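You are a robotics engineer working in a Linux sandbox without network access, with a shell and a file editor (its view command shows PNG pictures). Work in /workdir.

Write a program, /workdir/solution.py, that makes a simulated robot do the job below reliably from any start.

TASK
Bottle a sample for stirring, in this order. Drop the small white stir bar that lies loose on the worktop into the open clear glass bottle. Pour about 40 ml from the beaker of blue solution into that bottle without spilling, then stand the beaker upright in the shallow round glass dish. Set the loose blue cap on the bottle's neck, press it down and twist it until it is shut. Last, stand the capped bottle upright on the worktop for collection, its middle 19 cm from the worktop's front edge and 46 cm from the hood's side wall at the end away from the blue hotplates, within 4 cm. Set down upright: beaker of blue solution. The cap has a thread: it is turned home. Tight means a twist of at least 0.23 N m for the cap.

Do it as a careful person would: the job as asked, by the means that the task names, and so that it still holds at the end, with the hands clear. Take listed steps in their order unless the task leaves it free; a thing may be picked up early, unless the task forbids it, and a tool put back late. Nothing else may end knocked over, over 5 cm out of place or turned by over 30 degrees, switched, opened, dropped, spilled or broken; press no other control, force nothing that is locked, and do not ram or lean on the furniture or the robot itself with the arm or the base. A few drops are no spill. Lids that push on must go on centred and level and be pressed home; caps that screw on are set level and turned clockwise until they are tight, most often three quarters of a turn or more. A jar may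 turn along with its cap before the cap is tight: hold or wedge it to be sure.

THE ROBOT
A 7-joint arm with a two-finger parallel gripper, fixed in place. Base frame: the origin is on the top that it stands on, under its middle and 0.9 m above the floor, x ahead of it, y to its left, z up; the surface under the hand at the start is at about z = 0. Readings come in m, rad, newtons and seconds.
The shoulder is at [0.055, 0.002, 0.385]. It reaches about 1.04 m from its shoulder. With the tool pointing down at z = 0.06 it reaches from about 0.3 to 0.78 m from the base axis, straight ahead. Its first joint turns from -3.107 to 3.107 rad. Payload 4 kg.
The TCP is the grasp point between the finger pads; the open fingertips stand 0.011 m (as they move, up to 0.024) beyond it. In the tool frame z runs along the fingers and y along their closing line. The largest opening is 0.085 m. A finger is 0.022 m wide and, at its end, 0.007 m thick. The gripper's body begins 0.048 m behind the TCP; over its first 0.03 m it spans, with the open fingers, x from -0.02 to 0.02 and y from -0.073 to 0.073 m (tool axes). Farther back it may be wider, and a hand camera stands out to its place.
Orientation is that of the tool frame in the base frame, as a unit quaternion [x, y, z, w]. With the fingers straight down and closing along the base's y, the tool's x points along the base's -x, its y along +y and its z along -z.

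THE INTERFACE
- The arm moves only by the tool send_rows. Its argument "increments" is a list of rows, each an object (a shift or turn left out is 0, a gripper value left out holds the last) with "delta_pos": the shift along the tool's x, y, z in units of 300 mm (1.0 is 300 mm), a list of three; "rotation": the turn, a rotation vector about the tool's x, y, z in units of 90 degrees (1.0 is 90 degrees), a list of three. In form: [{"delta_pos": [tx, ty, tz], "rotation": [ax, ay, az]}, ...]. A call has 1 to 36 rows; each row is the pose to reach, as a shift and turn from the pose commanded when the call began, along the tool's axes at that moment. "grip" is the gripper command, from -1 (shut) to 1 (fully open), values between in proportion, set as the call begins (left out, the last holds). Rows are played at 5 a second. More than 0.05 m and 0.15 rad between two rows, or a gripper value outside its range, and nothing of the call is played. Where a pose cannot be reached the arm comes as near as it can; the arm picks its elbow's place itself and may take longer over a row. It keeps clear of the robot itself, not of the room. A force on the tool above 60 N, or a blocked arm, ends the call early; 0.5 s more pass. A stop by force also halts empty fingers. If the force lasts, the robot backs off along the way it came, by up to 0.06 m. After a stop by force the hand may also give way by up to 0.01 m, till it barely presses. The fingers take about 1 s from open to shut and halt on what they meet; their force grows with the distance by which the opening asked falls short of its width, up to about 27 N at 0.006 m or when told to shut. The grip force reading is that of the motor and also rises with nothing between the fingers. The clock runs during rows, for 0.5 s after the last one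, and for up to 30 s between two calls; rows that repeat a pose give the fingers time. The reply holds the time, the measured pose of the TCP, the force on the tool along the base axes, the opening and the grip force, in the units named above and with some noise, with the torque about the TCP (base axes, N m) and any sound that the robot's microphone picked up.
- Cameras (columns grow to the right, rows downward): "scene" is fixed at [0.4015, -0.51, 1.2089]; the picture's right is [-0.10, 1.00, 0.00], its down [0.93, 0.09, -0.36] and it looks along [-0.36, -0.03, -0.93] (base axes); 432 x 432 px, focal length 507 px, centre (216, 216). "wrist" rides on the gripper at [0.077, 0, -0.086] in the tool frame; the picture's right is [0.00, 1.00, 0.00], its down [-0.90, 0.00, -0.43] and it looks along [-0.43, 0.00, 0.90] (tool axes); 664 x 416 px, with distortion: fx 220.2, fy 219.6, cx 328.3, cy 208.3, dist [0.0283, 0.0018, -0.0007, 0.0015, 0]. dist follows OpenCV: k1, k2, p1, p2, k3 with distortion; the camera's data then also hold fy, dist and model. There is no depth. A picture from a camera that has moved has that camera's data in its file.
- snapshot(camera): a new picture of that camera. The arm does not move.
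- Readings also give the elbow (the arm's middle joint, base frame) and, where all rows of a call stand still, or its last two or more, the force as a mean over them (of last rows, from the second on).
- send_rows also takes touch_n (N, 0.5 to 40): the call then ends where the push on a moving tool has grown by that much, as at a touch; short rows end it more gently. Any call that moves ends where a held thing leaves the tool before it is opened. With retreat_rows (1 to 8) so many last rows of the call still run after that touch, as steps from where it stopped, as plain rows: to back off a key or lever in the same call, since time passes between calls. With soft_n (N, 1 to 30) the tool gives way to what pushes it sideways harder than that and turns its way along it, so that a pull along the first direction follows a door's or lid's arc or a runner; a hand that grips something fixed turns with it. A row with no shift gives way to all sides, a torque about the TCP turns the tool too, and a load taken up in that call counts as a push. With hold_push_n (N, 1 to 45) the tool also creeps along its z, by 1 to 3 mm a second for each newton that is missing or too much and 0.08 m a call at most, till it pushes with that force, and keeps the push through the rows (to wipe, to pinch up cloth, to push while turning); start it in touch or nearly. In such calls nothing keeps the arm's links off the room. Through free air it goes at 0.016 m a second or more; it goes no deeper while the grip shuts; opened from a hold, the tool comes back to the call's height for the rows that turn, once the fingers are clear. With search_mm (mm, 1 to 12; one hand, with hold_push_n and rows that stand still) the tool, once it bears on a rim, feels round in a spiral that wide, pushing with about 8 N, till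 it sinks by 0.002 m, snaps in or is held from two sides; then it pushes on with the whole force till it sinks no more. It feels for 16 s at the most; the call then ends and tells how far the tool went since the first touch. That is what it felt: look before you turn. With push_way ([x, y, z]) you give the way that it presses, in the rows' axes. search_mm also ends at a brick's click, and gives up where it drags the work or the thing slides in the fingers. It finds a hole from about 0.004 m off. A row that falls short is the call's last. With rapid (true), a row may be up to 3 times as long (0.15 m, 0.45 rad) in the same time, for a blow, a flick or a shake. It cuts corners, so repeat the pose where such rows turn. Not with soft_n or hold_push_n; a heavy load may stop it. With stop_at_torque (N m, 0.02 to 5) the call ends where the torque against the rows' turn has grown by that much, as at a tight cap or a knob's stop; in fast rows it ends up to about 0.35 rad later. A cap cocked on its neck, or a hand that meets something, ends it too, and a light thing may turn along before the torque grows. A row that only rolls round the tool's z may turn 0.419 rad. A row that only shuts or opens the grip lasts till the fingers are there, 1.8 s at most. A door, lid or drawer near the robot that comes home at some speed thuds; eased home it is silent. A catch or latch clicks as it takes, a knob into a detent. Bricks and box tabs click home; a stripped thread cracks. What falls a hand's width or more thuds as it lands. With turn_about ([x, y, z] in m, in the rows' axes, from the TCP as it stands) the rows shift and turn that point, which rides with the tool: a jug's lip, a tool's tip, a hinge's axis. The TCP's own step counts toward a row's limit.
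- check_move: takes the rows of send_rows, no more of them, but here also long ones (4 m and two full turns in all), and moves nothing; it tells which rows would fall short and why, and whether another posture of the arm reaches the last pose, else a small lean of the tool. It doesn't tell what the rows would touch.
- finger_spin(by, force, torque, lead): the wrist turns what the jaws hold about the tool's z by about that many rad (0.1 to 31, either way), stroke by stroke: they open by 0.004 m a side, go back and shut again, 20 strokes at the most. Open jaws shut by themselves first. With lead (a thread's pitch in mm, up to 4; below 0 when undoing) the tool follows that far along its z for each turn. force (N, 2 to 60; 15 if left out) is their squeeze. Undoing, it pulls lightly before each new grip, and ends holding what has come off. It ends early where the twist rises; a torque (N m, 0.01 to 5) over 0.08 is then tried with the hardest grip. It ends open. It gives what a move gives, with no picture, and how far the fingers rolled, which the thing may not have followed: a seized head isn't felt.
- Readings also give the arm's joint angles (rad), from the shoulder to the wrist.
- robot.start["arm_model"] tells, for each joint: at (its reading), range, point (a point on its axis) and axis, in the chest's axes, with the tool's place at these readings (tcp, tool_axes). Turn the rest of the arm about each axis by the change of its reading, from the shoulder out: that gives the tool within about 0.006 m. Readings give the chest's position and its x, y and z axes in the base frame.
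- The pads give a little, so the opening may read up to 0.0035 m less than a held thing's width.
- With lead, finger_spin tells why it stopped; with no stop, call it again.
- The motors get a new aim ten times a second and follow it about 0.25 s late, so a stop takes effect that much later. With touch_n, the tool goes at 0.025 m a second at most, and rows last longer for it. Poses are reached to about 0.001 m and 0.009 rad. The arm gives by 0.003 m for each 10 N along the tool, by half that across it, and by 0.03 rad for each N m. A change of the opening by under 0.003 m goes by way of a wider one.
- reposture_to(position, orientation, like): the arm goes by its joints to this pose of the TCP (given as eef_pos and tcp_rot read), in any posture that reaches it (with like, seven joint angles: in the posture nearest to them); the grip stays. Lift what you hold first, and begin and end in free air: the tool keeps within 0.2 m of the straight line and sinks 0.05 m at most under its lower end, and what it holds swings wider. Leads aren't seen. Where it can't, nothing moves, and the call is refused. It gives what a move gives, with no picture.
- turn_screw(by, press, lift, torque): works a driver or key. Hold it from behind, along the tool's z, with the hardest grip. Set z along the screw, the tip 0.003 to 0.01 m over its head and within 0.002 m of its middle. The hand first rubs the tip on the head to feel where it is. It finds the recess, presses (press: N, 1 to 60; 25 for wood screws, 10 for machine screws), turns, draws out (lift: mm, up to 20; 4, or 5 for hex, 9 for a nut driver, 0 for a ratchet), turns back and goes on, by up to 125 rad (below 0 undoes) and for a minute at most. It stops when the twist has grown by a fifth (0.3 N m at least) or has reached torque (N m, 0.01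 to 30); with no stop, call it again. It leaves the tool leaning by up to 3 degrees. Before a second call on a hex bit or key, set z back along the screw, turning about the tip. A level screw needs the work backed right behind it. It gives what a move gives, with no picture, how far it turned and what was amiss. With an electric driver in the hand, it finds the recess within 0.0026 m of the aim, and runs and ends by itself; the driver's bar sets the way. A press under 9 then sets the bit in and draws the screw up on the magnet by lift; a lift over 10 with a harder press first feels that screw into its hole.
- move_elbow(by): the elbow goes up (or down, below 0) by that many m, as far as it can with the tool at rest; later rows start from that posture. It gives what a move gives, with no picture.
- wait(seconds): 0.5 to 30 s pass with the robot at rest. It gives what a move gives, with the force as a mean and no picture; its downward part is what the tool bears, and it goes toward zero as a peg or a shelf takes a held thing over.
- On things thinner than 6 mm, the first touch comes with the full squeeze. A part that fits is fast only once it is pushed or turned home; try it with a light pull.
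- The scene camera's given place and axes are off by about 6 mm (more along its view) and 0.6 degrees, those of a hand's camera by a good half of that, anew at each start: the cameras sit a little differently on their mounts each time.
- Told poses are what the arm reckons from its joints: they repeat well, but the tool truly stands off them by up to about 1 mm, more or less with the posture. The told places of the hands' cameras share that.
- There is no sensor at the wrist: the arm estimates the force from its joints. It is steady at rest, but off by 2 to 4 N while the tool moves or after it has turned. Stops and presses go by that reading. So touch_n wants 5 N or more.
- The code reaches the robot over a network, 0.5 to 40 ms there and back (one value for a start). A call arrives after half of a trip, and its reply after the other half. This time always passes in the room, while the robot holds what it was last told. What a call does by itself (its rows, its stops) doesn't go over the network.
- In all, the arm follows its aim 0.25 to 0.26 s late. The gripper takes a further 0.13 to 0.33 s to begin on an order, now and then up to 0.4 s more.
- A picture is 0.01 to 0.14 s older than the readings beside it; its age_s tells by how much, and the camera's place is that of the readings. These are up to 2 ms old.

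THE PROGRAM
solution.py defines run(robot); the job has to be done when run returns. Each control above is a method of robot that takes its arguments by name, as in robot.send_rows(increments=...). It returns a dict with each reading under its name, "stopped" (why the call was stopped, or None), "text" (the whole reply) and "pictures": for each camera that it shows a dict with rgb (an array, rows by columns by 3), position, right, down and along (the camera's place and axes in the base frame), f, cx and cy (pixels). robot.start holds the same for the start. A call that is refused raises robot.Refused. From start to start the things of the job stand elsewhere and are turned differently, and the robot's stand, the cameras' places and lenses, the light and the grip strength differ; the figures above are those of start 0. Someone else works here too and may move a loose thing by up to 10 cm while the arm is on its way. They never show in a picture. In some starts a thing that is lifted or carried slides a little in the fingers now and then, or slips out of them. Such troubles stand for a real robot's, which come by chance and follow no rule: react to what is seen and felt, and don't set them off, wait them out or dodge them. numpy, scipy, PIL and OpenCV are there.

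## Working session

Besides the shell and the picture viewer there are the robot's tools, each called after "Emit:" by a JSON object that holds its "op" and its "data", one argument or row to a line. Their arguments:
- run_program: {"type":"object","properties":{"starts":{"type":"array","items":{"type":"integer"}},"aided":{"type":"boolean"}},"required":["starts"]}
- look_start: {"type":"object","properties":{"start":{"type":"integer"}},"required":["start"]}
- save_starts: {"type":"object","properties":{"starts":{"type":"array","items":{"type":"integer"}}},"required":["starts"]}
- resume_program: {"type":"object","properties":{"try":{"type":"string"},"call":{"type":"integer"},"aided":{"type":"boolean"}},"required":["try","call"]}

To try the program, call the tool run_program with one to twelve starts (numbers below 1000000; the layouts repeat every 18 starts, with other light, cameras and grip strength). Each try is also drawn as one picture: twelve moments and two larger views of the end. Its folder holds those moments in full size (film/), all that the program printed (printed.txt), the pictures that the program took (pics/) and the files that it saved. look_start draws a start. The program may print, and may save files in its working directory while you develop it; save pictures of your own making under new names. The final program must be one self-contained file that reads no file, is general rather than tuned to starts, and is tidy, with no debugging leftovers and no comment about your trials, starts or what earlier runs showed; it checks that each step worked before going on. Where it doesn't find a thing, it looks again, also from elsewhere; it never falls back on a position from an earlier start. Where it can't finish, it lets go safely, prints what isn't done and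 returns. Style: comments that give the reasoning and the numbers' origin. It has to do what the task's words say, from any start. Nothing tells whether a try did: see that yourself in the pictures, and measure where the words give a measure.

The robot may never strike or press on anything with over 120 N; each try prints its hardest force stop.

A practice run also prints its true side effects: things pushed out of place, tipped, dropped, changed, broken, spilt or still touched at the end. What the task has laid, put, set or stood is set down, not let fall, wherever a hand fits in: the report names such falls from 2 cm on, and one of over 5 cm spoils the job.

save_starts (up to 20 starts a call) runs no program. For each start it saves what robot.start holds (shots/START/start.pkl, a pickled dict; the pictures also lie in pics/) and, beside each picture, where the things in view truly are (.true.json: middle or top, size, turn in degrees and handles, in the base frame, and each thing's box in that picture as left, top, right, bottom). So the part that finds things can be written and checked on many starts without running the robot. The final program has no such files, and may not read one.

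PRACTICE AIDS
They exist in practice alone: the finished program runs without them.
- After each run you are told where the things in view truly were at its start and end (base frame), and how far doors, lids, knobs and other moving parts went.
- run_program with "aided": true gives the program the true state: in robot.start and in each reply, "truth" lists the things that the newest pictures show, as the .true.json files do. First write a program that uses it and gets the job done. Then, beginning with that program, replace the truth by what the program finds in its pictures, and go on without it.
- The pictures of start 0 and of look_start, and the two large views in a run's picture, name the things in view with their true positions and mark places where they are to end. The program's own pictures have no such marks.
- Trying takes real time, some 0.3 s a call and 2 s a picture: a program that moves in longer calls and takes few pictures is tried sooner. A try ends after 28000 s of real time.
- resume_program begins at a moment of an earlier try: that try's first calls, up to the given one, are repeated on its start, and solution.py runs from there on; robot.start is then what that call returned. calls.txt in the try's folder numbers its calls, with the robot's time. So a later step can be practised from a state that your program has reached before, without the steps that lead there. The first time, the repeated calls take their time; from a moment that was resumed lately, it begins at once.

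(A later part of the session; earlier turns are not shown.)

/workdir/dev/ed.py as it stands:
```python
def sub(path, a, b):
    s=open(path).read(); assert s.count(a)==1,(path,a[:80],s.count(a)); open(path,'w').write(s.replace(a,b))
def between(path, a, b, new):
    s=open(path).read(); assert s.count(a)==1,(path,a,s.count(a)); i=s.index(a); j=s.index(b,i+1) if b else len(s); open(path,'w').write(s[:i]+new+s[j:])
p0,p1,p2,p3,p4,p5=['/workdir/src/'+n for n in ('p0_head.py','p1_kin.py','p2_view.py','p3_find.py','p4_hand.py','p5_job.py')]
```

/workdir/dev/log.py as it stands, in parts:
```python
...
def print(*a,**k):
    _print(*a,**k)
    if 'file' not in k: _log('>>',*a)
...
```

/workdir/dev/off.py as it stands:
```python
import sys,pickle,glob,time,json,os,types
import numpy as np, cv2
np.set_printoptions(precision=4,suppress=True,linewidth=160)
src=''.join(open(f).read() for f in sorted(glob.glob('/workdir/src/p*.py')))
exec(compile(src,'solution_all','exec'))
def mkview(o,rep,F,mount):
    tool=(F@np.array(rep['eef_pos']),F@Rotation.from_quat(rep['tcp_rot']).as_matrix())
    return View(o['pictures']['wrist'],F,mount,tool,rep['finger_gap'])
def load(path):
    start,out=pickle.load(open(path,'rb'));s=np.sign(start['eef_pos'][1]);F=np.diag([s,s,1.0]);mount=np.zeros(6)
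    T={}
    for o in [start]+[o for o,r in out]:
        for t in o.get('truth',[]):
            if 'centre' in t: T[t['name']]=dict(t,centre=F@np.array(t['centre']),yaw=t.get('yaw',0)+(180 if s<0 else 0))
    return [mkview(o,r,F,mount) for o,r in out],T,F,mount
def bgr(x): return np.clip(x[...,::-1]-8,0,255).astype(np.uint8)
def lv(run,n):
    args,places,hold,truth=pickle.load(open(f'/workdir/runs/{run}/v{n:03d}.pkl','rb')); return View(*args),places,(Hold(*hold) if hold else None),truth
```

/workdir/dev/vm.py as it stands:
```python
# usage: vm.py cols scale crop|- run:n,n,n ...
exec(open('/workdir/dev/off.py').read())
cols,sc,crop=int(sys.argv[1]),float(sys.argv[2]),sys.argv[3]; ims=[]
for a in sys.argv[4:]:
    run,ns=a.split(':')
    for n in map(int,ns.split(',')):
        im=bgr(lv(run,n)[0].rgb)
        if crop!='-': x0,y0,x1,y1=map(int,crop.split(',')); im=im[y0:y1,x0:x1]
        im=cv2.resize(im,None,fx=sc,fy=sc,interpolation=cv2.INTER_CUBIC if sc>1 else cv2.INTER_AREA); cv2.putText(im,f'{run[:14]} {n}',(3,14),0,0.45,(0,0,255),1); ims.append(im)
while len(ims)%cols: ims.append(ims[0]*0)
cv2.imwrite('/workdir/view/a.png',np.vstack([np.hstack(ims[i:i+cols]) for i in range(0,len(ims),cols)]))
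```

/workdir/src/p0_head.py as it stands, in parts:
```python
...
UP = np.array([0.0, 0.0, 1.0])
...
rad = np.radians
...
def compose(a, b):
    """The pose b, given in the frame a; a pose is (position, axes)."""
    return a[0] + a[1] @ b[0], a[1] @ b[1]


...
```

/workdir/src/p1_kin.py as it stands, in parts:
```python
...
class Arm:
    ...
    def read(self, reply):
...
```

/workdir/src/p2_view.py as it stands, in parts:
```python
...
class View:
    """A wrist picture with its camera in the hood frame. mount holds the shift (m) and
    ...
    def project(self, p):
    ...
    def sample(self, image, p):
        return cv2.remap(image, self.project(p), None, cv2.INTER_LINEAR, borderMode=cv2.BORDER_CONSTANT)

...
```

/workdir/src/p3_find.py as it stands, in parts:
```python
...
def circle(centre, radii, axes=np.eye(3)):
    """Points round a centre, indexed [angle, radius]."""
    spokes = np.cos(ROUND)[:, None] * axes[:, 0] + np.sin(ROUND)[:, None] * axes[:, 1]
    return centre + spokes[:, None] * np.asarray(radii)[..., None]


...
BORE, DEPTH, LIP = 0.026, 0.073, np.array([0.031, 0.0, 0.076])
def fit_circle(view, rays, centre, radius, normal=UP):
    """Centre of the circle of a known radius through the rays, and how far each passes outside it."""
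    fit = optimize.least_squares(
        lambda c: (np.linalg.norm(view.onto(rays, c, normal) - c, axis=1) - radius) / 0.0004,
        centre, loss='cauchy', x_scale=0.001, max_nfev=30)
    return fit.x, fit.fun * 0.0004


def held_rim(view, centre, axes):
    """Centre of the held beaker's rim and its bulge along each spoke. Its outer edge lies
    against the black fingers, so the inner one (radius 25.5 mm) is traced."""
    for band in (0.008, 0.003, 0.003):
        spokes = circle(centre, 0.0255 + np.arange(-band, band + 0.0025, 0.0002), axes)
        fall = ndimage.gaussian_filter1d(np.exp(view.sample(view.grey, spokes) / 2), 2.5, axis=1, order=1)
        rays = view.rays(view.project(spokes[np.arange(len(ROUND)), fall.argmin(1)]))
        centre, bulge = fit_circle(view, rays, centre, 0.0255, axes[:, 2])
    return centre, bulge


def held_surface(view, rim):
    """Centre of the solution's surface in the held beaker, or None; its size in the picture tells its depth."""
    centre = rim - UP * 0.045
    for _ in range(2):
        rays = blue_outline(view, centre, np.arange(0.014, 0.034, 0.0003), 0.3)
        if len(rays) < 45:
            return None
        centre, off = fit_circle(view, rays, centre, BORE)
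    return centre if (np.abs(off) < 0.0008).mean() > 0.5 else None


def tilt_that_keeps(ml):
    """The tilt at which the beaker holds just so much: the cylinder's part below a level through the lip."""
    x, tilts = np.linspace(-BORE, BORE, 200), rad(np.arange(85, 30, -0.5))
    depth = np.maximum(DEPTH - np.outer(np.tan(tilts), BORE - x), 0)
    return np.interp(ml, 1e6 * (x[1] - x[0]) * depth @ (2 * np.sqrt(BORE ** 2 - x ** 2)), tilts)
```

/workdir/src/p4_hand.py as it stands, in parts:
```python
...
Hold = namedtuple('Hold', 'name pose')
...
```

```bash
cd /workdir && sed -n '223,256p' runs/022_start9/log.txt | cut -c1-170; python3 dev/vm.py 3 1.0 160,80,500,400 022_start9:33,38,40,56,88,93; python3 - <<'EOF'
import pickle
for n in (33,35,38,39,40,41,53,54,55,56,57,88,89):
    T=pickle.load(open(f'/workdir/runs/022_start9/v{n:03d}.pkl','rb'))[3]; t=T.get('beaker of blue solution'); d=T.get('glass dish'); print(n,t and (t['centre'],t['yaw'],t['tilt']),d and d['centre'])
EOF
```

```text
  274.1 [0.104, 0.5067, 0.051] az120 l20 gap 0.0557 ff 23.5 F [-1.0, 0.9, 1.0] Tz 0.08
  276.6 [0.104, 0.5067, 0.2152] az120 l20 gap 0.0557 ff 23.4 F [-1.0, 0.7, -2.0] Tz 0.03
CALL bring ['dish']
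CALL plan []
END plan cost 0.0000 0.1s
  279.6 [0.0776, 0.7157, 0.2143] az120 l20 gap 0.0552 ff 23.5 F [-1.4, -0.8, -0.7] Tz -0.1
CALL undisturbed ['dish']
LOOK 55 dish[1, 0] bottle[1, 1] cap[1, 1] HELD [0.6, -1.3, 1.3] yaw -66.0/120 tilt 0/0
END undisturbed True 0.2s
END bring  0.3s
LOOK 56 dish[1, 1] bottle[1, 1] cap[1, 1] HELD [0.6, -1.3, 0.3] yaw -66.0/120 tilt 0/0
  281.4 [0.0399, 0.7803, 0.2146] az120 l20 gap 0.0552 ff 22.7 F [-0.9, 0.4, -1.3] Tz 0.07
  283.7 [0.0403, 0.78, 0.0701] az120 l20 gap 0.0552 ff 23.5 F [-0.6, 0.4, -1.7] Tz -0.11
CALL feel_down [6, 0.012]
  286.4 [0.0404, 0.7805, 0.0561] az120 l20 gap 0.0552 ff 23.1 F [0.1, -1.1, 0.7] Tz 0.13 stopped in row 11: the force on the tool changed by as much as was asked; the com
  287.2 [0.0402, 0.7797, 0.0586] az120 l20 gap 0.0552 ff 22.9 F [0.0, -0.3, -1.5] Tz 0.11
  288.9 [0.0405, 0.7799, 0.056] az120 l20 gap 0.0552 ff 23.3 F [0.4, 0.0, 1.0] Tz 0.01 stopped in row 6: the force on the tool changed by as much as was asked; the comman
END feel_down 0.010905546770297342 0.0s
  291.2 [0.0396, 0.7792, 0.214] az120 l20 gap 0.0552 ff 22.6 F [0.9, 0.5, -1.2] Tz 0.11
>> Trouble: the beaker bears on something higher than the dish's floor.
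CALL empty_hand []
  292.1 [0.0399, 0.7792, 0.2163] az120 l20 gap 0.0552 ff 22.6 F [-0.6, 1.1, -1.3] Tz 0.02
CALL plan []
END plan cost 0.0000 0.1s
  295.9 [0.1046, 0.5049, 0.2157] az120 l20 gap 0.0552 ff 23.2 F [0.3, -0.1, -0.7] Tz 0.0
  296.8 [0.1045, 0.505, 0.2156] az120 l20 gap 0.0552 ff 22.7 F [0.4, -0.2, -0.6] Tz 0.0
  299.1 [0.1052, 0.5045, 0.0679] az120 l20 gap 0.0547 ff 21.7 F [1.0, 0.8, -0.3] Tz 0.07
CALL feel_down [6, 0.012]
  301.9 [0.1055, 0.5051, 0.0521] az120 l20 gap 0.0547 ff 22.0 F [-0.8, -0.1, 1.0] Tz -0.01 stopped in row 11: the force on the tool changed by as much as was asked; the c
  302.8 [0.1046, 0.5045, 0.0548] az120 l20 gap 0.0547 ff 22.0 F [-1.2, -1.2, -1.6] Tz -0.19
  304.3 [0.1049, 0.5049, 0.0526] az120 l20 gap 0.0547 ff 21.7 F [0.0, 0.8, 0.0] Tz 0.08 stopped in row 5: the force on the tool changed by as much as was asked; the comma
END feel_down 0.010505546770297344 0.0s
CALL release []
  305.6 [0.1047, 0.5052, 0.0526] az120 l20 gap 0.0851 ff 0.0 F [-0.3, 0.9, -0.2] Tz 0.05
33 ([0.102, 0.507, 0.208], -8.0, 0) [0.038, 0.781, 0.007]
35 ([0.038, 0.521, 0.207], 0.0, 0) [0.038, 0.781, 0.007]
38 ([0.036, 0.522, 0.205], 0.0, 2) [0.038, 0.781, 0.007]
39 ([0.16, 0.657, 0.201], -31.0, 2) [0.038, 0.781, 0.007]
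40 ([0.16, 0.657, 0.201], -31.0, 2) [0.038, 0.781, 0.007]
41 ([0.102, 0.508, 0.038], -61.0, 0) [0.038, 0.781, 0.007]
53 ([0.102, 0.508, 0.038], -61.0, 0) [0.038, 0.781, 0.007]
54 ([0.102, 0.508, 0.038], -61.0, 0) [0.038, 0.781, 0.007]
55 ([0.077, 0.717, 0.2], -66.0, 0) [0.038, 0.781, 0.007]
56 ([0.077, 0.717, 0.201], -66.0, 0) [0.038, 0.781, 0.007]
57 ([0.105, 0.506, 0.038], -71.0, 0) [0.038, 0.781, 0.007]
88 ([0.076, 0.718, 0.201], -68.0, 0) [0.038, 0.781, 0.007]
89 ([0.039, 0.782, 0.042], -69.0, 0) [0.038, 0.781, 0.007]
```

View /workdir/view/a.png

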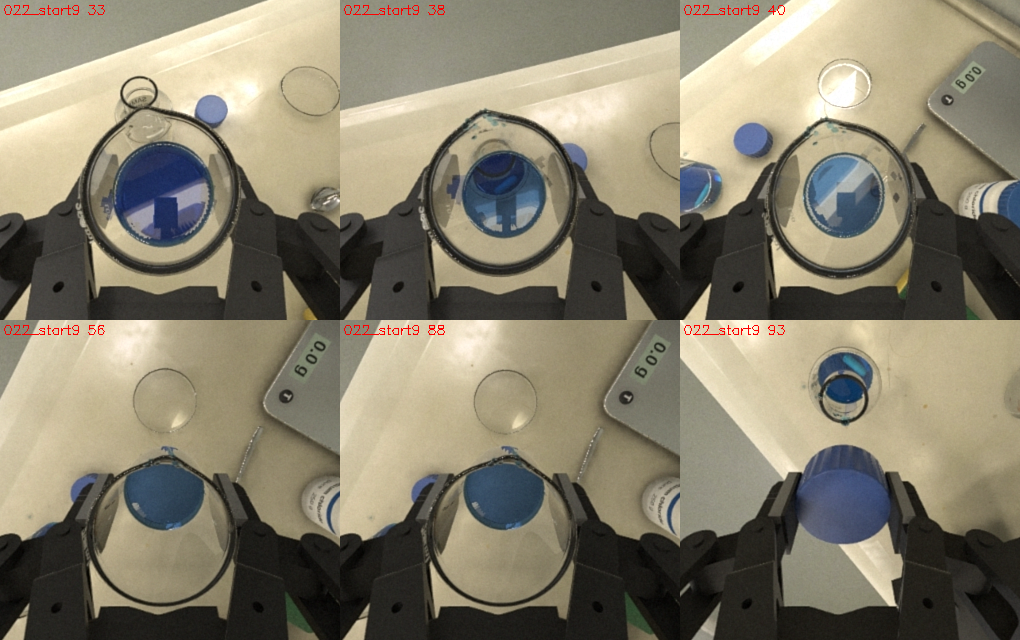

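```bash
cd /workdir && cat > dev/trim.py <<'EOF'
exec(open('/workdir/dev/off.py').read())
def held_views(runs):
    for run in runs:
        for f in sorted(glob.glob(f'/workdir/runs/{run}/v*.pkl')):
            args,places,hold,T=pickle.load(open(f,'rb'))
            if hold and hold[0]=='beaker' and 'beaker of blue solution' in T:
                yield run,int(f[-7:-4]),View(*args),Hold(*hold),T['beaker of blue solution'],args[1]
RUNS=[os.path.basename(r) for r in sorted(glob.glob('/workdir/runs/0*')) if int(os.path.basename(r)[:3]) in (18,19,22) or int(os.path.basename(r)[:3])>22]
if __name__=='__main__':
    ims=[]; want=[tuple(a.split(':')) for a in sys.argv[1:]]
    for run,n,v,hold,t,F in held_views(RUNS):
        v.open[:]=1
        base,axes=compose(v.tool,hold.pose); true=F@t['centre']+axes[:,2]*0.038
        rim,bulge=held_rim(v,base+axes[:,2]*LIP[2],axes)
        if not want: print(run,n,'lean %.0f'%np.degrees(np.arccos(-v.tool[1][:,2]@axes[:,2])),'tilt',t['tilt'],'prior',np.round(1000*(base+axes[:,2]*LIP[2]-true)@axes,1),'fit',np.round(1000*(rim-true)@axes,1),'in %.2f'%(np.abs(bulge)<0.0008).mean())
        if (run,str(n)) in want:
            im=cv2.resize(bgr(v.rgb),None,fx=3,fy=3,interpolation=cv2.INTER_CUBIC)
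            for p in v.project(circle(rim,(0.0255+bulge)[:,None],axes))[:,0]: cv2.circle(im,tuple(np.round(p*3+1).astype(int)),2,(0,0,255),-1)
            for p in v.project(circle(true,[0.0255],axes))[:,0]: cv2.circle(im,tuple(np.round(p*3+1).astype(int)),1,(0,255,0),-1)
            ims.append(im[170*3:385*3,235*3:425*3])
    if ims: cv2.imwrite('/workdir/view/a.png',np.hstack(ims))
EOF
python3 dev/trim.py | awk '{$1=substr($1,10)}1' | awk 'NR%2==1' | cut -c1-90; python3 dev/trim.py 022_start9:38 022_start9:40 022_start9:56
```

```text
6 34 lean 45 tilt 0 prior [-1.8 0.1 0.2] fit [-1.6 -0.6 -2.5] in 0.77
6 36 lean 45 tilt 0 prior [-1.1 -0.3 -2. ] fit [-1.7 -0.3 -1.5] in 0.82
6 38 lean 45 tilt 40 prior [-1.4 -1. -1.5] fit [-1.4 -0.9 -2. ] in 0.73
6 40 lean 45 tilt 0 prior [-1.9 -0.6 -2.1] fit [-0.8 -0.2 0.8] in 0.64
0 48 lean 45 tilt 0 prior [-3.3 -0. 0.4] fit [-2.5 -1. -1.9] in 0.76
0 50 lean 45 tilt 0 prior [-2. -1. -2.2] fit [-3. -0.4 -1.8] in 0.80
0 52 lean 45 tilt 41 prior [-3.1 0.3 -1.6] fit [-2.6 -0.2 -2. ] in 0.70
0 54 lean 45 tilt 0 prior [-3.6 -0.4 -1.8] fit [-2.7 -0.8 -1.3] in 0.68
13 26 lean 45 tilt 0 prior [-2.2 -0.6 0.3] fit [-2.1 -0.5 -1.8] in 0.68
13 28 lean 45 tilt 0 prior [-1.5 -0.2 -1.8] fit [-1.6 -0.6 0.9] in 0.64
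13 30 lean 45 tilt 44 prior [-1.2 -0.4 0.5] fit [-1.1 -0.6 -0.2] in 0.58
13 32 lean 45 tilt 0 prior [-1.8 0.2 -2.3] fit [-1.3 0.1 -2.1] in 0.69
17 38 lean 45 tilt 1 prior [-0.7 0.5 1.3] fit [-2. -0. -2.7] in 0.73
17 40 lean 45 tilt 1 prior [-2.1 1.1 -2.8] fit [-2.1 0.7 -2.9] in 0.78
17 42 lean 45 tilt 40 prior [-1.7 -0.1 -3.1] fit [-1.5 -0.1 -3.1] in 0.64
17 44 lean 45 tilt 1 prior [-1.4 0.4 -2.5] fit [-1.5 0. -2.5] in 0.74
17 46 lean 45 tilt 51 prior [-2.1 -0.4 -3.1] fit [-2.1 -0.6 -3. ] in 0.69
17 48 lean 45 tilt 2 prior [-2.9 -0.3 -2.4] fit [-2.4 0.2 -2.8] in 0.84
17 50 lean 43 tilt 0 prior [-1.3 1.1 -3.4] fit [-1.9 0.6 -3.3] in 0.79
7 23 lean 45 tilt 0 prior [-1.7 0.7 1.6] fit [-1.4 0.7 1.5] in 0.66
7 25 lean 45 tilt 44 prior [-1.5 0.9 1. ] fit [-1.4 1.1 0.8] in 0.74
7 27 lean 45 tilt 0 prior [-1.7 1.4 0.1] fit [-2. 1.3 -1.6] in 0.72
7 29 lean 45 tilt 1 prior [-1.8 0.7 -1.5] fit [-1.5 0.8 -0. ] in 0.73
3 37 lean 45 tilt 0 prior [-2.1 -0.1 0.3] fit [-0.8 -0.2 1.3] in 0.73
3 39 lean 45 tilt 0 prior [-0.8 0.6 0.5] fit [-1.1 0.3 0.3] in 0.69
3 41 lean 45 tilt 44 prior [-1.8 -0.3 0.4] fit [-1.2 0.1 0.2] in 0.78
3 43 lean 45 tilt 0 prior [-1.8 -1. -1.3] fit [-0.9 -0.6 1. ] in 0.78
4 20 lean 45 tilt 0 prior [-3. -0.3 -0.4] fit [-2.3 -0.4 -2.4] in 0.71
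4 22 lean 45 tilt 0 prior [-1.6 -0.5 -2. ] fit [-1.1 -1.1 0.4] in 0.64
4 24 lean 45 tilt 45 prior [-1.4 -1.2 0.8] fit [-1.5 -1.3 0.5] in 0.76
4 26 lean 45 tilt 0 prior [-2.7 -0.4 -1.8] fit [-2.3 -0.2 0.9] in 0.72
5 98 lean 45 tilt 0 prior [-2.9 -0.5 -0. ] fit [-1.3 -1.4 0.9] in 0.63
5 100 lean 45 tilt 0 prior [-0.8 -0.5 0.9] fit [-0.5 0.1 1. ] in 0.71
5 102 lean 45 tilt 44 prior [-0.9 0.5 0.9] fit [-0.8 0.3 0.4] in 0.76
5 104 lean 45 tilt 0 prior [-0.9 -1. -1.1] fit [-0.5 -1.2 0.9] in 0.71
8 22 lean 45 tilt 0 prior [-2.3 0.3 -0.1] fit [-0.8 0.3 0.1] in 0.67
8 24 lean 45 tilt 0 prior [ 0. -0.5 0.1] fit [-0.4 -0.3 0.2] in 0.61
8 26 lean 45 tilt 44 prior [-1.8 -0.2 -0.4] fit [-1.4 -0.2 -0.3] in 0.59
8 28 lean 45 tilt 0 prior [-0.7 0.4 -2.5] fit [-0.9 0.2 -2.8] in 0.69
9 33 lean 45 tilt 0 prior [-1.7 0.5 0. ] fit [-1.3 -0.2 1.5] in 0.78
9 35 lean 45 tilt 0 prior [-1.5 -0.8 1.1] fit [-1.5 -0.8 1. ] in 0.71
9 37 lean 45 tilt 44 prior [-1.6 -0.5 1.2] fit [-1.7 -0.9 0.6] in 0.73
9 39 lean 43 tilt 2 prior [-0.8 -0. 3.4] fit [-6.3 1.2 9.6] in 0.51
9 55 lean 20 tilt 0 prior [-1.4 0.1 1.3] fit [ 0.6 -0. 10.3] in 0.44
9 71 lean 20 tilt 0 prior [-0.8 0.2 0.9] fit [ 0.7 -0.8 4.7] in 0.62
9 87 lean 20 tilt 0 prior [-1.6 1. 0.6] fit [ 0.8 0.2 10. ] in 0.48
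```

View /workdir/view/a.png

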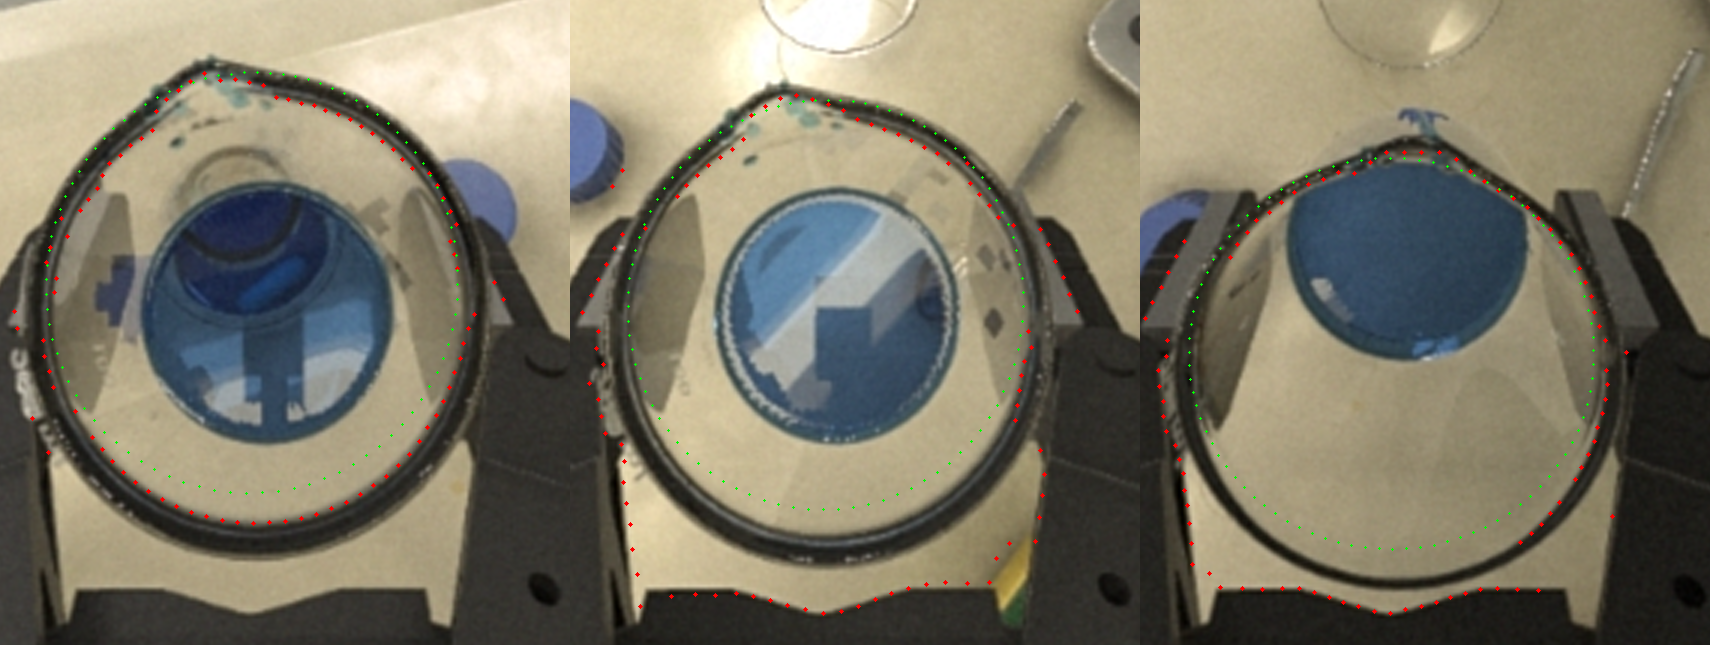

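```bash
cd /workdir && cat > /tmp/e.py <<'EOF'
exec(open('/workdir/dev/ed.py').read())
between(p3, "def held_rim(view, centre, axes):", "def held_surface", '''def held_rim(view, centre, axes):
    """Centre of the held beaker's rim and its bulge along each spoke. The beaker may have slid, so the
    dark ring is sought first. Its outer edge lies against the black fingers, so the inner one is traced."""
    near = centre + np.mgrid[-8:9, -8:9, -20:7:2].reshape(3, -1).T * 0.001 @ axes.T
    inside, on = (view.sample(view.grey, near[:, None] + circle(0, [r], axes)[:, 0]).mean(1) for r in (0.0235, 0.027))
    centre, step = near[(inside - on).argmax()], 0.0001
    for _ in range(2):
        radii = np.arange(0.0225, 0.0315, step)
        grey = np.exp(view.sample(view.grey, circle(centre, radii, axes)))
        darkest = grey.min(1, keepdims=True)
        edge = radii[(grey < darkest + 0.3 * (grey[:, :1] - darkest)).argmax(1)]
        rays = view.rays(view.project(circle(centre, edge[:, None], axes)[:, 0]))
        centre, bulge = fit_circle(view, rays, centre, BORE, axes[:, 2])
    return centre, bulge


''')
sub('/workdir/dev/trim.py', "true=F@t['centre']+axes[:,2]*0.038", "true=F@t['centre']+axes[:,2]*0.038-axes[:,0]*0.0016")
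sub('/workdir/dev/trim.py', "'in %.2f'%(np.abs(bulge)<0.0008).mean())", "'in %.2f'%(np.abs(bulge)<0.0008).mean(),'ml %.1f'%(1e6*np.pi*BORE**2*(DEPTH-np.linalg.norm(rim-s))) if t['tilt']<8 and (s:=held_surface(v,rim)) is not None else '')")
sub('/workdir/dev/trim.py', "(0.0255+bulge)", "(BORE+bulge)")
EOF
python3 /tmp/e.py; python3 dev/trim.py | awk '{$1=substr($1,10)}1' | sed 's/prior.*fit//; s/lean//' | paste - - | cut -c1-140; python3 dev/trim.py 022_start9:38 022_start4:20 022_start9:56
```

```text
6 34  45 tilt 0  [ 0.1 -0.6 -2.9] in 0.81 ml 80.7	6 35  45 tilt 0  [-0.1 -1.2 -2.4] in 0.81 ml 79.0
6 36  45 tilt 0  [ 0. -0.3 -2. ] in 0.80 ml 86.1	6 37  45 tilt 40  [ 0.6 -1.1 -0.6] in 0.80
6 38  45 tilt 40  [ 0.8 -0.9 -0.5] in 0.78	6 39  45 tilt 0  [ 0. -0.6 -2.5] in 0.82 ml 40.6
6 40  45 tilt 0  [ 0.7 -0.3 -0.5] in 0.77 ml 36.2	6 41  45 tilt 0  [ 1.1 -0. -0.3] in 0.76 ml 36.1
0 48  45 tilt 0  [-0.9 -1. -2.4] in 0.86 ml 82.0	0 49  45 tilt 0  [-0.8 -0.7 -2.5] in 0.82 ml 82.1
0 50  45 tilt 0  [-1.3 -0.3 -2.3] in 0.86 ml 82.5	0 51  45 tilt 41  [-1.2 -0.3 -2.1] in 0.79
0 52  45 tilt 41  [-1.2 -0.3 -2.1] in 0.84	0 53  45 tilt 0  [-0.6 -0.6 -2.2] in 0.86 ml 44.0
0 54  45 tilt 0  [-1.1 -0.7 -1.9] in 0.80 ml 42.8	0 55  45 tilt 0  [-1.3 -0.7 -1.7] in 0.80 ml 42.9
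13 26  45 tilt 0  [-0.2 -0.2 -0.9] in 0.82 ml 75.8	13 27  45 tilt 0  [ 0.3 -0.8 -0.5] in 0.83 ml 73.8
13 28  45 tilt 0  [-0.2 -0.6 -0.3] in 0.77 ml 74.6	13 29  45 tilt 44  [ 0.1 -0.6 -0.5] in 0.74
13 30  45 tilt 44  [-0.1 -0.6 -0.3] in 0.69	13 31  45 tilt 0  [ 0.6 -0.4 -0.6] in 0.74 ml 33.3
13 32  45 tilt 0  [ 0.4 0.1 -2. ] in 0.79 ml 35.9	13 33  45 tilt 0  [ 0.8 0.6 -0.8] in 0.83 ml 32.7
17 38  45 tilt 1  [-0.5 -0. -3.1] in 0.83 ml 81.3	17 39  45 tilt 1  [-0.5 0. -3.3] in 0.76 ml 81.5
17 40  45 tilt 1  [-0.7 0.8 -3.3] in 0.79 ml 82.2	17 41  45 tilt 40  [ 0.1 -0. -3.2] in 0.74
17 42  45 tilt 40  [ 0. -0.2 -3.1] in 0.73	17 43  45 tilt 1  [-0.6 0.9 -3.8] in 0.79 ml 47.5
17 44  45 tilt 1  [ 0. 0.1 -3. ] in 0.77 ml 47.1	17 45  45 tilt 1  [-0.6 0.6 -3.6] in 0.84 ml 47.8
17 46  45 tilt 51  [-1. -1. -1.4] in 0.69	17 47  45 tilt 51  [-1.2 0.1 -1.5] in 0.74
17 48  45 tilt 2  [-0.9 0.3 -3.3] in 0.80 ml 46.2	17 49  43 tilt 0  [-0.3 0.5 -3.8] in 0.81 ml 45.0
17 50  43 tilt 0  [-0.4 0.6 -3.7] in 0.82 ml 45.2	7 22  45 tilt 0  [0.4 0.7 0. ] in 0.86 ml 74.4
7 23  45 tilt 0  [0.1 0.7 0.5] in 0.86 ml 74.5	7 24  45 tilt 0  [-0.1 0.9 -0.2] in 0.84 ml 73.8
7 25  45 tilt 44  [-0.1 1.1 0.3] in 0.84	7 26  45 tilt 44  [-0.1 1.1 0.2] in 0.82
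7 27  45 tilt 0  [-0. 1.4 -0.3] in 0.83 ml 28.0	7 28  45 tilt 1  [0.3 0.6 0.6] in 0.88 ml 30.3
7 29  45 tilt 1  [ 0.1 0.7 -0.4] in 0.86 ml 30.5	3 22  45 tilt 0  [ 0.8 -1. 0.8] in 0.88 ml 74.9
3 37  45 tilt 0  [ 0.7 -0.2 0.5] in 0.88 ml 75.8	3 38  45 tilt 0  [ 0. -0.3 -0.1] in 0.82
3 39  45 tilt 0  [ 0.4 0.3 -0.6] in 0.87 ml 75.5	3 40  45 tilt 44  [ 0.3 0.1 -0.7] in 0.88
3 41  45 tilt 44  [ 0.3 0.2 -0.8] in 0.87	3 42  45 tilt 0  [ 0.5 -0.5 -0. ] in 0.82 ml 28.9
3 43  45 tilt 0  [ 0.5 -0.7 0.1] in 0.86 ml 27.5	3 44  45 tilt 0  [ 0.7 -0.4 -0.5] in 0.88 ml 26.8
4 20  45 tilt 0  [-0.3 -0.5 -1. ] in 0.81 ml 74.2	4 21  45 tilt 0  [ 0.1 -0.6 -0.6] in 0.86 ml 75.2
4 22  45 tilt 0  [ 0.5 -1.2 -0.8] in 0.84 ml 74.5	4 23  45 tilt 45  [-1.1 -0.7 0. ] in 0.79
4 24  45 tilt 45  [-0.6 -1.4 0.5] in 0.76	4 25  45 tilt 0  [-0.5 -1.1 -0.8] in 0.86 ml 33.0
4 26  45 tilt 0  [-0.8 -0.1 -0.1] in 0.87 ml 34.0	4 27  45 tilt 0  [-0.7 -0.2 0. ] in 0.88 ml 33.7
5 98  45 tilt 0  [ 0.2 -1.5 0.1] in 0.84 ml 74.5	5 99  45 tilt 0  [0.4 0.1 0.8] in 0.92 ml 74.7
5 100  45 tilt 0  [0.9 0. 0.4] in 0.92 ml 74.5	5 101  45 tilt 44  [-0.2 0.2 1.2] in 0.76
5 102  45 tilt 44  [-0.2 0.3 1.1] in 0.73	5 103  45 tilt 0  [ 1.1 -0.3 -0.6] in 0.86 ml 29.7
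5 104  45 tilt 0  [ 0.7 -1.1 0.7] in 0.89 ml 29.9	5 105  45 tilt 0  [ 0.8 -0.2 0.8] in 0.88 ml 29.9
8 22  45 tilt 0  [ 0.8 0.4 -1.1] in 0.87 ml 77.2	8 23  45 tilt 0  [ 0.7 0.3 -0.9] in 0.90 ml 74.1
8 24  45 tilt 0  [ 1.2 -0.3 -0.9] in 0.82 ml 75.5	8 25  45 tilt 44  [-0.6 -0.2 0.1] in 0.76
8 26  45 tilt 44  [-0.6 -0.2 0.1] in 0.78	8 27  45 tilt 0  [ 0.5 -0.4 -1.6] in 0.86 ml 31.7
8 28  45 tilt 0  [ 1.1 0.3 -1.5] in 0.81 ml 29.3	8 29  45 tilt 0  [ 0.7 -0.5 -0.7] in 0.83 ml 29.4
9 33  45 tilt 0  [ 0.2 -0.2 0.5] in 0.91 ml 73.7	9 34  45 tilt 0  [-0.6 0. 0.4] in 0.91 ml 72.9
9 35  45 tilt 0  [-0. -0.9 0. ] in 0.88 ml 74.3	9 36  45 tilt 44  [-0.4 -1. 0.1] in 0.86
9 37  45 tilt 44  [-0.4 -1. 0.1] in 0.80	9 38  45 tilt 2  [-1.6 -0. -1.5] in 0.69 ml 31.3
9 39  43 tilt 2  [-0.3 0.1 0.5] in 0.72 ml 23.4	9 40  43 tilt 2  [-0.5 0.1 0.5] in 0.74 ml 24.2
9 55  20 tilt 0  [ 0.6 -0.9 3.7] in 0.84 ml 19.8	9 56  20 tilt 0  [ 0.6 -1. 2.8] in 0.83 ml 19.6
9 71  20 tilt 0  [ 1.8 -0.9 3.8] in 0.86 ml 19.9	9 72  20 tilt 0  [ 1.3 -1.5 3.5] in 0.83 ml 19.9
9 87  20 tilt 0  [ 0.9 -0.4 3.3] in 0.88 ml 20.2	9 88  20 tilt 0  [ 0.6 -1.1 3.8] in 0.86 ml 20.2
```

View /workdir/view/a.png

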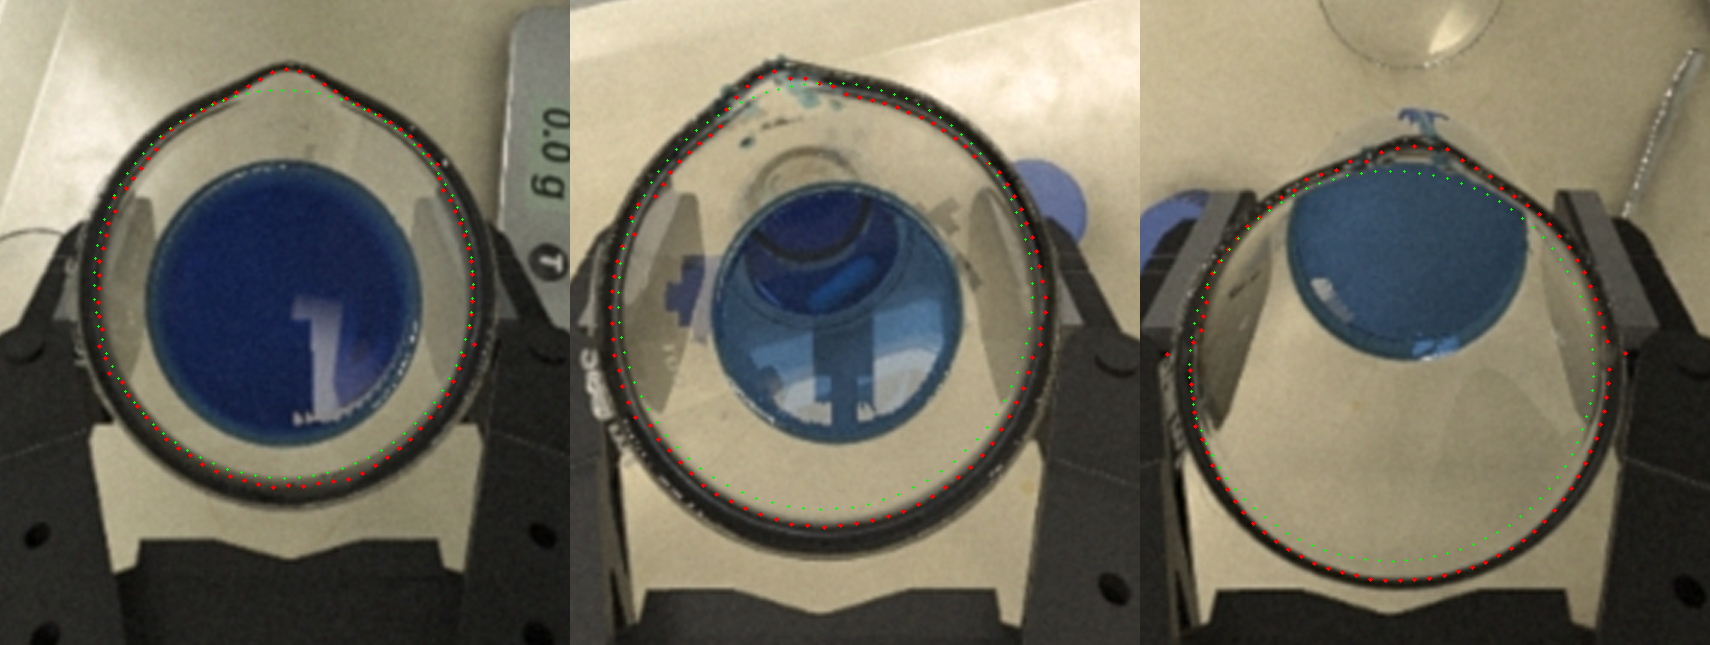

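```bash
cd /workdir && cat > /tmp/a.py <<'EOF'
__name__='x'
exec(open('/workdir/dev/trim.py').read())
seen={}; ims=[]
for run,n,v,hold,t,F in held_views(RUNS):
    if t['tilt']>3: continue
    v.open[:]=1
    base,axes=compose(v.tool,hold.pose); tb=F@t['centre']-axes[:,2]*0.038
    rim,bulge=held_rim(v,base+axes[:,2]*LIP[2],axes); s=held_surface(v,rim)
    if s is None: continue
    seen.setdefault(run,[]).append('%.1f/%.1f'%(1000*(rim-tb)[2],1000*(s-tb)[2]))
    if len(seen[run])==1:
        im=bgr(v.rgb)[175:350,245:415].copy(); im=cv2.resize(im,None,fx=2,fy=2,interpolation=cv2.INTER_CUBIC); cv2.putText(im,run,(3,14),0,0.45,(0,0,255),1); ims.append(im); print(run,np.round(v.mount*1000,1),v.matrix[0,0],t['size'])
for k,v in seen.items(): print(k,*v)
cv2.imwrite('/workdir/view/a.png',np.vstack([np.hstack(ims[:5]),np.hstack(ims[5:10])]))
EOF
python3 /tmp/a.py
```

```text
018_start6 [ 1.2 -2.8  2.3 -6.2  0.  -0.2] 220.2 [0.059, 0.057, 0.076]
019_start0 [ 2.1  0.4 -1.1 -2.9  7.8 -3.6] 220.2 [0.059, 0.057, 0.076]
019_start13 [ 4.2 -1.  -1.8  6.3  3.  -2.3] 220.2 [0.059, 0.057, 0.076]
019_start17 [-1.2  0.3 -6.6 -4.3 -1.5  0.5] 220.2 [0.059, 0.057, 0.076]
019_start7 [ 5.8 -0.3 -7.5  1.   1.9  3.6] 220.2 [0.059, 0.057, 0.076]
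022_start3 [ 1.1  2.   6.2 -5.2 -4.4  2.1] 220.2 [0.059, 0.057, 0.076]
022_start4 [-0.6  0.  -7.4  0.7  3.5  0. ] 220.2 [0.059, 0.057, 0.076]
022_start5 [ 0.4  1.8  0.1 -2.3 -0.  -3.5] 220.2 [0.059, 0.057, 0.076]
022_start8 [-0.2 -0.6 -4.6 -7.5  2.8  1.7] 220.2 [0.059, 0.057, 0.076]
022_start9 [3.1 2.3 2.4 1.3 2.4 3.9] 220.2 [0.059, 0.057, 0.076]
018_start6 73.1/38.1 73.6/37.8 74.0/41.6 73.5/19.6 75.5/19.5 75.7/19.8
019_start0 73.6/39.1 73.5/39.2 73.7/39.5 73.8/21.5 74.0/21.2 74.2/21.4
019_start13 75.1/37.8 75.5/37.2 75.7/37.9 75.4/18.1 74.0/17.9 75.2/17.6
019_start17 72.9/38.2 72.7/38.1 72.7/38.4 72.2/21.6 73.0/22.2 72.4/22.0 72.7/21.5 72.2/20.4 72.3/20.6
019_start7 76.0/38.0 76.5/38.6 75.8/37.5 75.7/15.9 76.6/17.9 75.6/16.9
022_start3 76.8/39.1 76.5/39.2 75.4/37.9 76.0/16.6 76.1/16.0 75.5/15.1
022_start4 75.0/36.9 75.4/37.8 75.2/37.4 75.2/17.7 75.9/19.0 76.0/18.9
022_start5 76.1/38.2 76.8/39.0 76.4/38.4 75.4/16.4 76.7/17.8 76.8/17.9
022_start8 74.9/38.3 75.1/36.9 75.1/37.7 74.4/16.4 74.5/15.3 75.3/16.1
022_start9 76.5/38.2 76.4/37.7 76.0/38.0 74.5/16.2 76.5/14.5 76.5/14.9 79.7/16.1 78.8/15.1 79.8/16.2 79.5/15.9 79.3/15.8 79.7/16.3
```

View /workdir/view/a.png

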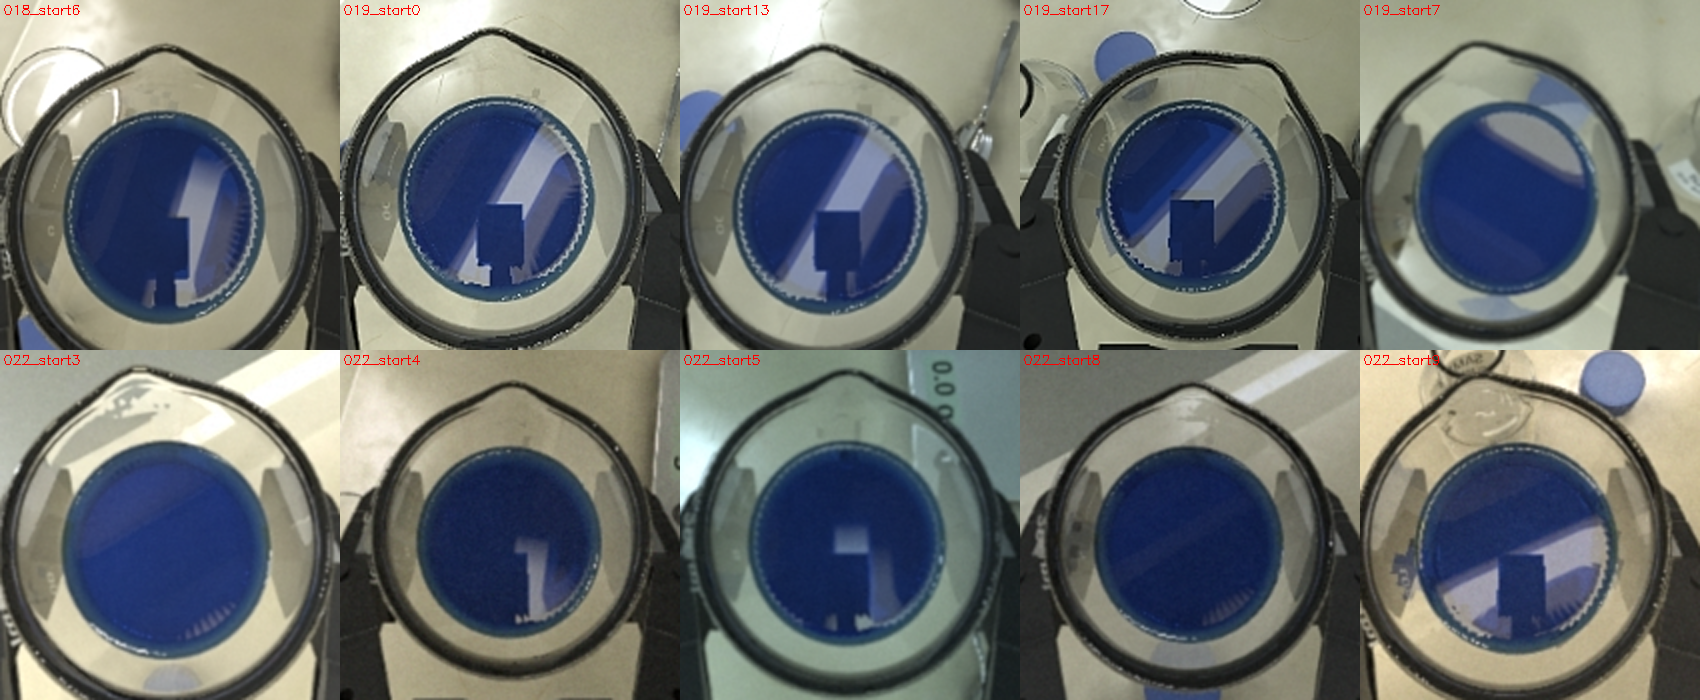

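```bash
cd /workdir && ls dev; for r in 008 009 010 011 012 013 014 015 016; do echo "== $r $(wc -l < runs/${r}_start6/calls.txt)"; grep -i -m4 "weigh\|gram\|ml" runs/${r}_start6/printed.txt | cut -c1-200; done; sed -n '/^def run/,$p' runs/016_start6/solution.py | head -60
```

```text
azscan.py
base.py
dbg.py
e1.py
e2.py
e3.py
e4.py
e5.py
e6.py
e7.py
e8.py
ed.py
exp_top.py
fake.py
iktest.py
kin.py
log.py
measure.py
measure2.py
mont.py
off.py
overlay.py
t1.py
t2.py
t3.py
t4.py
t5.py
t6.py
t7.py
tbar.py
tclut.py
tfind.py
tplan.py
trim.py
vm.py
== 008 10
== 009 50
== 010 97
== 011 93
== 012 73
== 013 91
== 014 125
== 015 26
== 016 67
def run(robot):
    a, room, F = resume(robot, 6)
    M, D = np.array([0.031,0.496,0]), np.array([0.235,0.90,0])
    room.things = {'bottle': [(M[:2], 0.035, 0.136)]}
    az = rad(140); al = rad(45); R = tool_axes(az, al); h = heading(az)
    lip = R.T@(h*0.031+[0,0,0.076-0.045])
    def pose(d):
        Rt = tool_axes(az, al-rad(d))
        L = at(M, 0.136+np.interp(d, [0, 40, 50, 70], [0.09, 0.022, 0.014, 0.008])) - h*0.003
        return L-Rt@lip, Rt
    RD = tool_axes(rad(85), al)
    def weigh(tag):
        a.read(robot.wait(seconds=2)); snap(a,'hand'+tag)
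        rows=polyline([a.aim,(at(D,0.2),RD),(at(D,0.08),RD)],0.015); m=a.rate(a.q[None],rows)[0]; print(m); assert m>0.005
        a.play(rows)
        a.go(at(D,0.05), RD, step=0.002, touch_n=6); z=a.pose[0][2]; print(z)
        a.grip(0.085); a.read(robot.wait(seconds=3)); snap(a,'w'+tag); tr(a,'beaker of blue solution')
        a.go(at(D,0.018+0.045)); a.grip(0); a.go(at(D,0.2),step=0.015); a.go(*pose(0),step=0.015)
    weigh('0')
    for k,top in enumerate((64,71,77)):
        a.play([pose(d) for d in np.arange(3,46,3)]+[pose(45)]*3)
        a.play([pose(d) for d in list(np.arange(top,46,-6)[::-1])+[top]*10+list(np.arange(top-7,44,-7))+[45]])
        a.play([pose(d) for d in np.arange(42, -1, -3)]); weigh(str(k+1))
```

```bash
cd /workdir && ls runs/016_start6 | tr '\n' ' '; cat > /tmp/a.py <<'EOF'
exec(open('/workdir/dev/off.py').read())
F=np.eye(3); mount=np.array([1.2,-2.8,2.3,-6.2,0,-0.2])/1000; ims=[]
for k in '0123':
    tag,o,rep=pickle.load(open(f'runs/016_start6/s_w{k}.pkl','rb')); ims.append(o['pictures']['wrist']['rgb'][...,::-1])
    tag,o,rep=pickle.load(open(f'runs/016_start6/s_hand{k}.pkl','rb')); v=mkview(o,rep,F,mount); v.open[:]=1
    t=[t for t in o['truth'] if t['name'].startswith('beaker of blue')][0]; tb=np.array(t['centre'])-UP*0.038
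    rim,b=held_rim(v,tb+UP*0.076,np.eye(3)); s=held_surface(v,rim); print(k,t['tilt'],(rim-tb)[2],(s-tb)[2],1e6*np.pi*BORE**2*((s-tb)[2]-0.003))
for d in (60,62,64,66,68,71,77): print(d,[round(m) for m in np.arange(1,80,0.5) if tilt_that_keeps(m)<=rad(d)][0],end='; ')
cv2.imwrite('view/a.png',np.vstack([np.hstack(ims[:2]),np.hstack(ims[2:])]))
EOF
python3 /tmp/a.py
```

```text
calls.txt film film.png pics printed.txt s_hand0.pkl s_hand1.pkl s_hand2.pkl s_hand3.pkl s_w0.pkl s_w1.pkl s_w2.pkl s_w3.pkl solution.py 0 0 0.07351294377698225 0.03844623341882611 75.27775551806485
1 0 0.07320043057925443 0.02514811883396542 47.03632837566278
2 0 0.07279355554387767 0.015319408789962768 26.16293336615479
3 0 0.0727994613991931 0.00848320195818339 11.644767205225197
60 62; 62 56; 64 50; 66 44; 68 39; 71 32; 77 18; 
```

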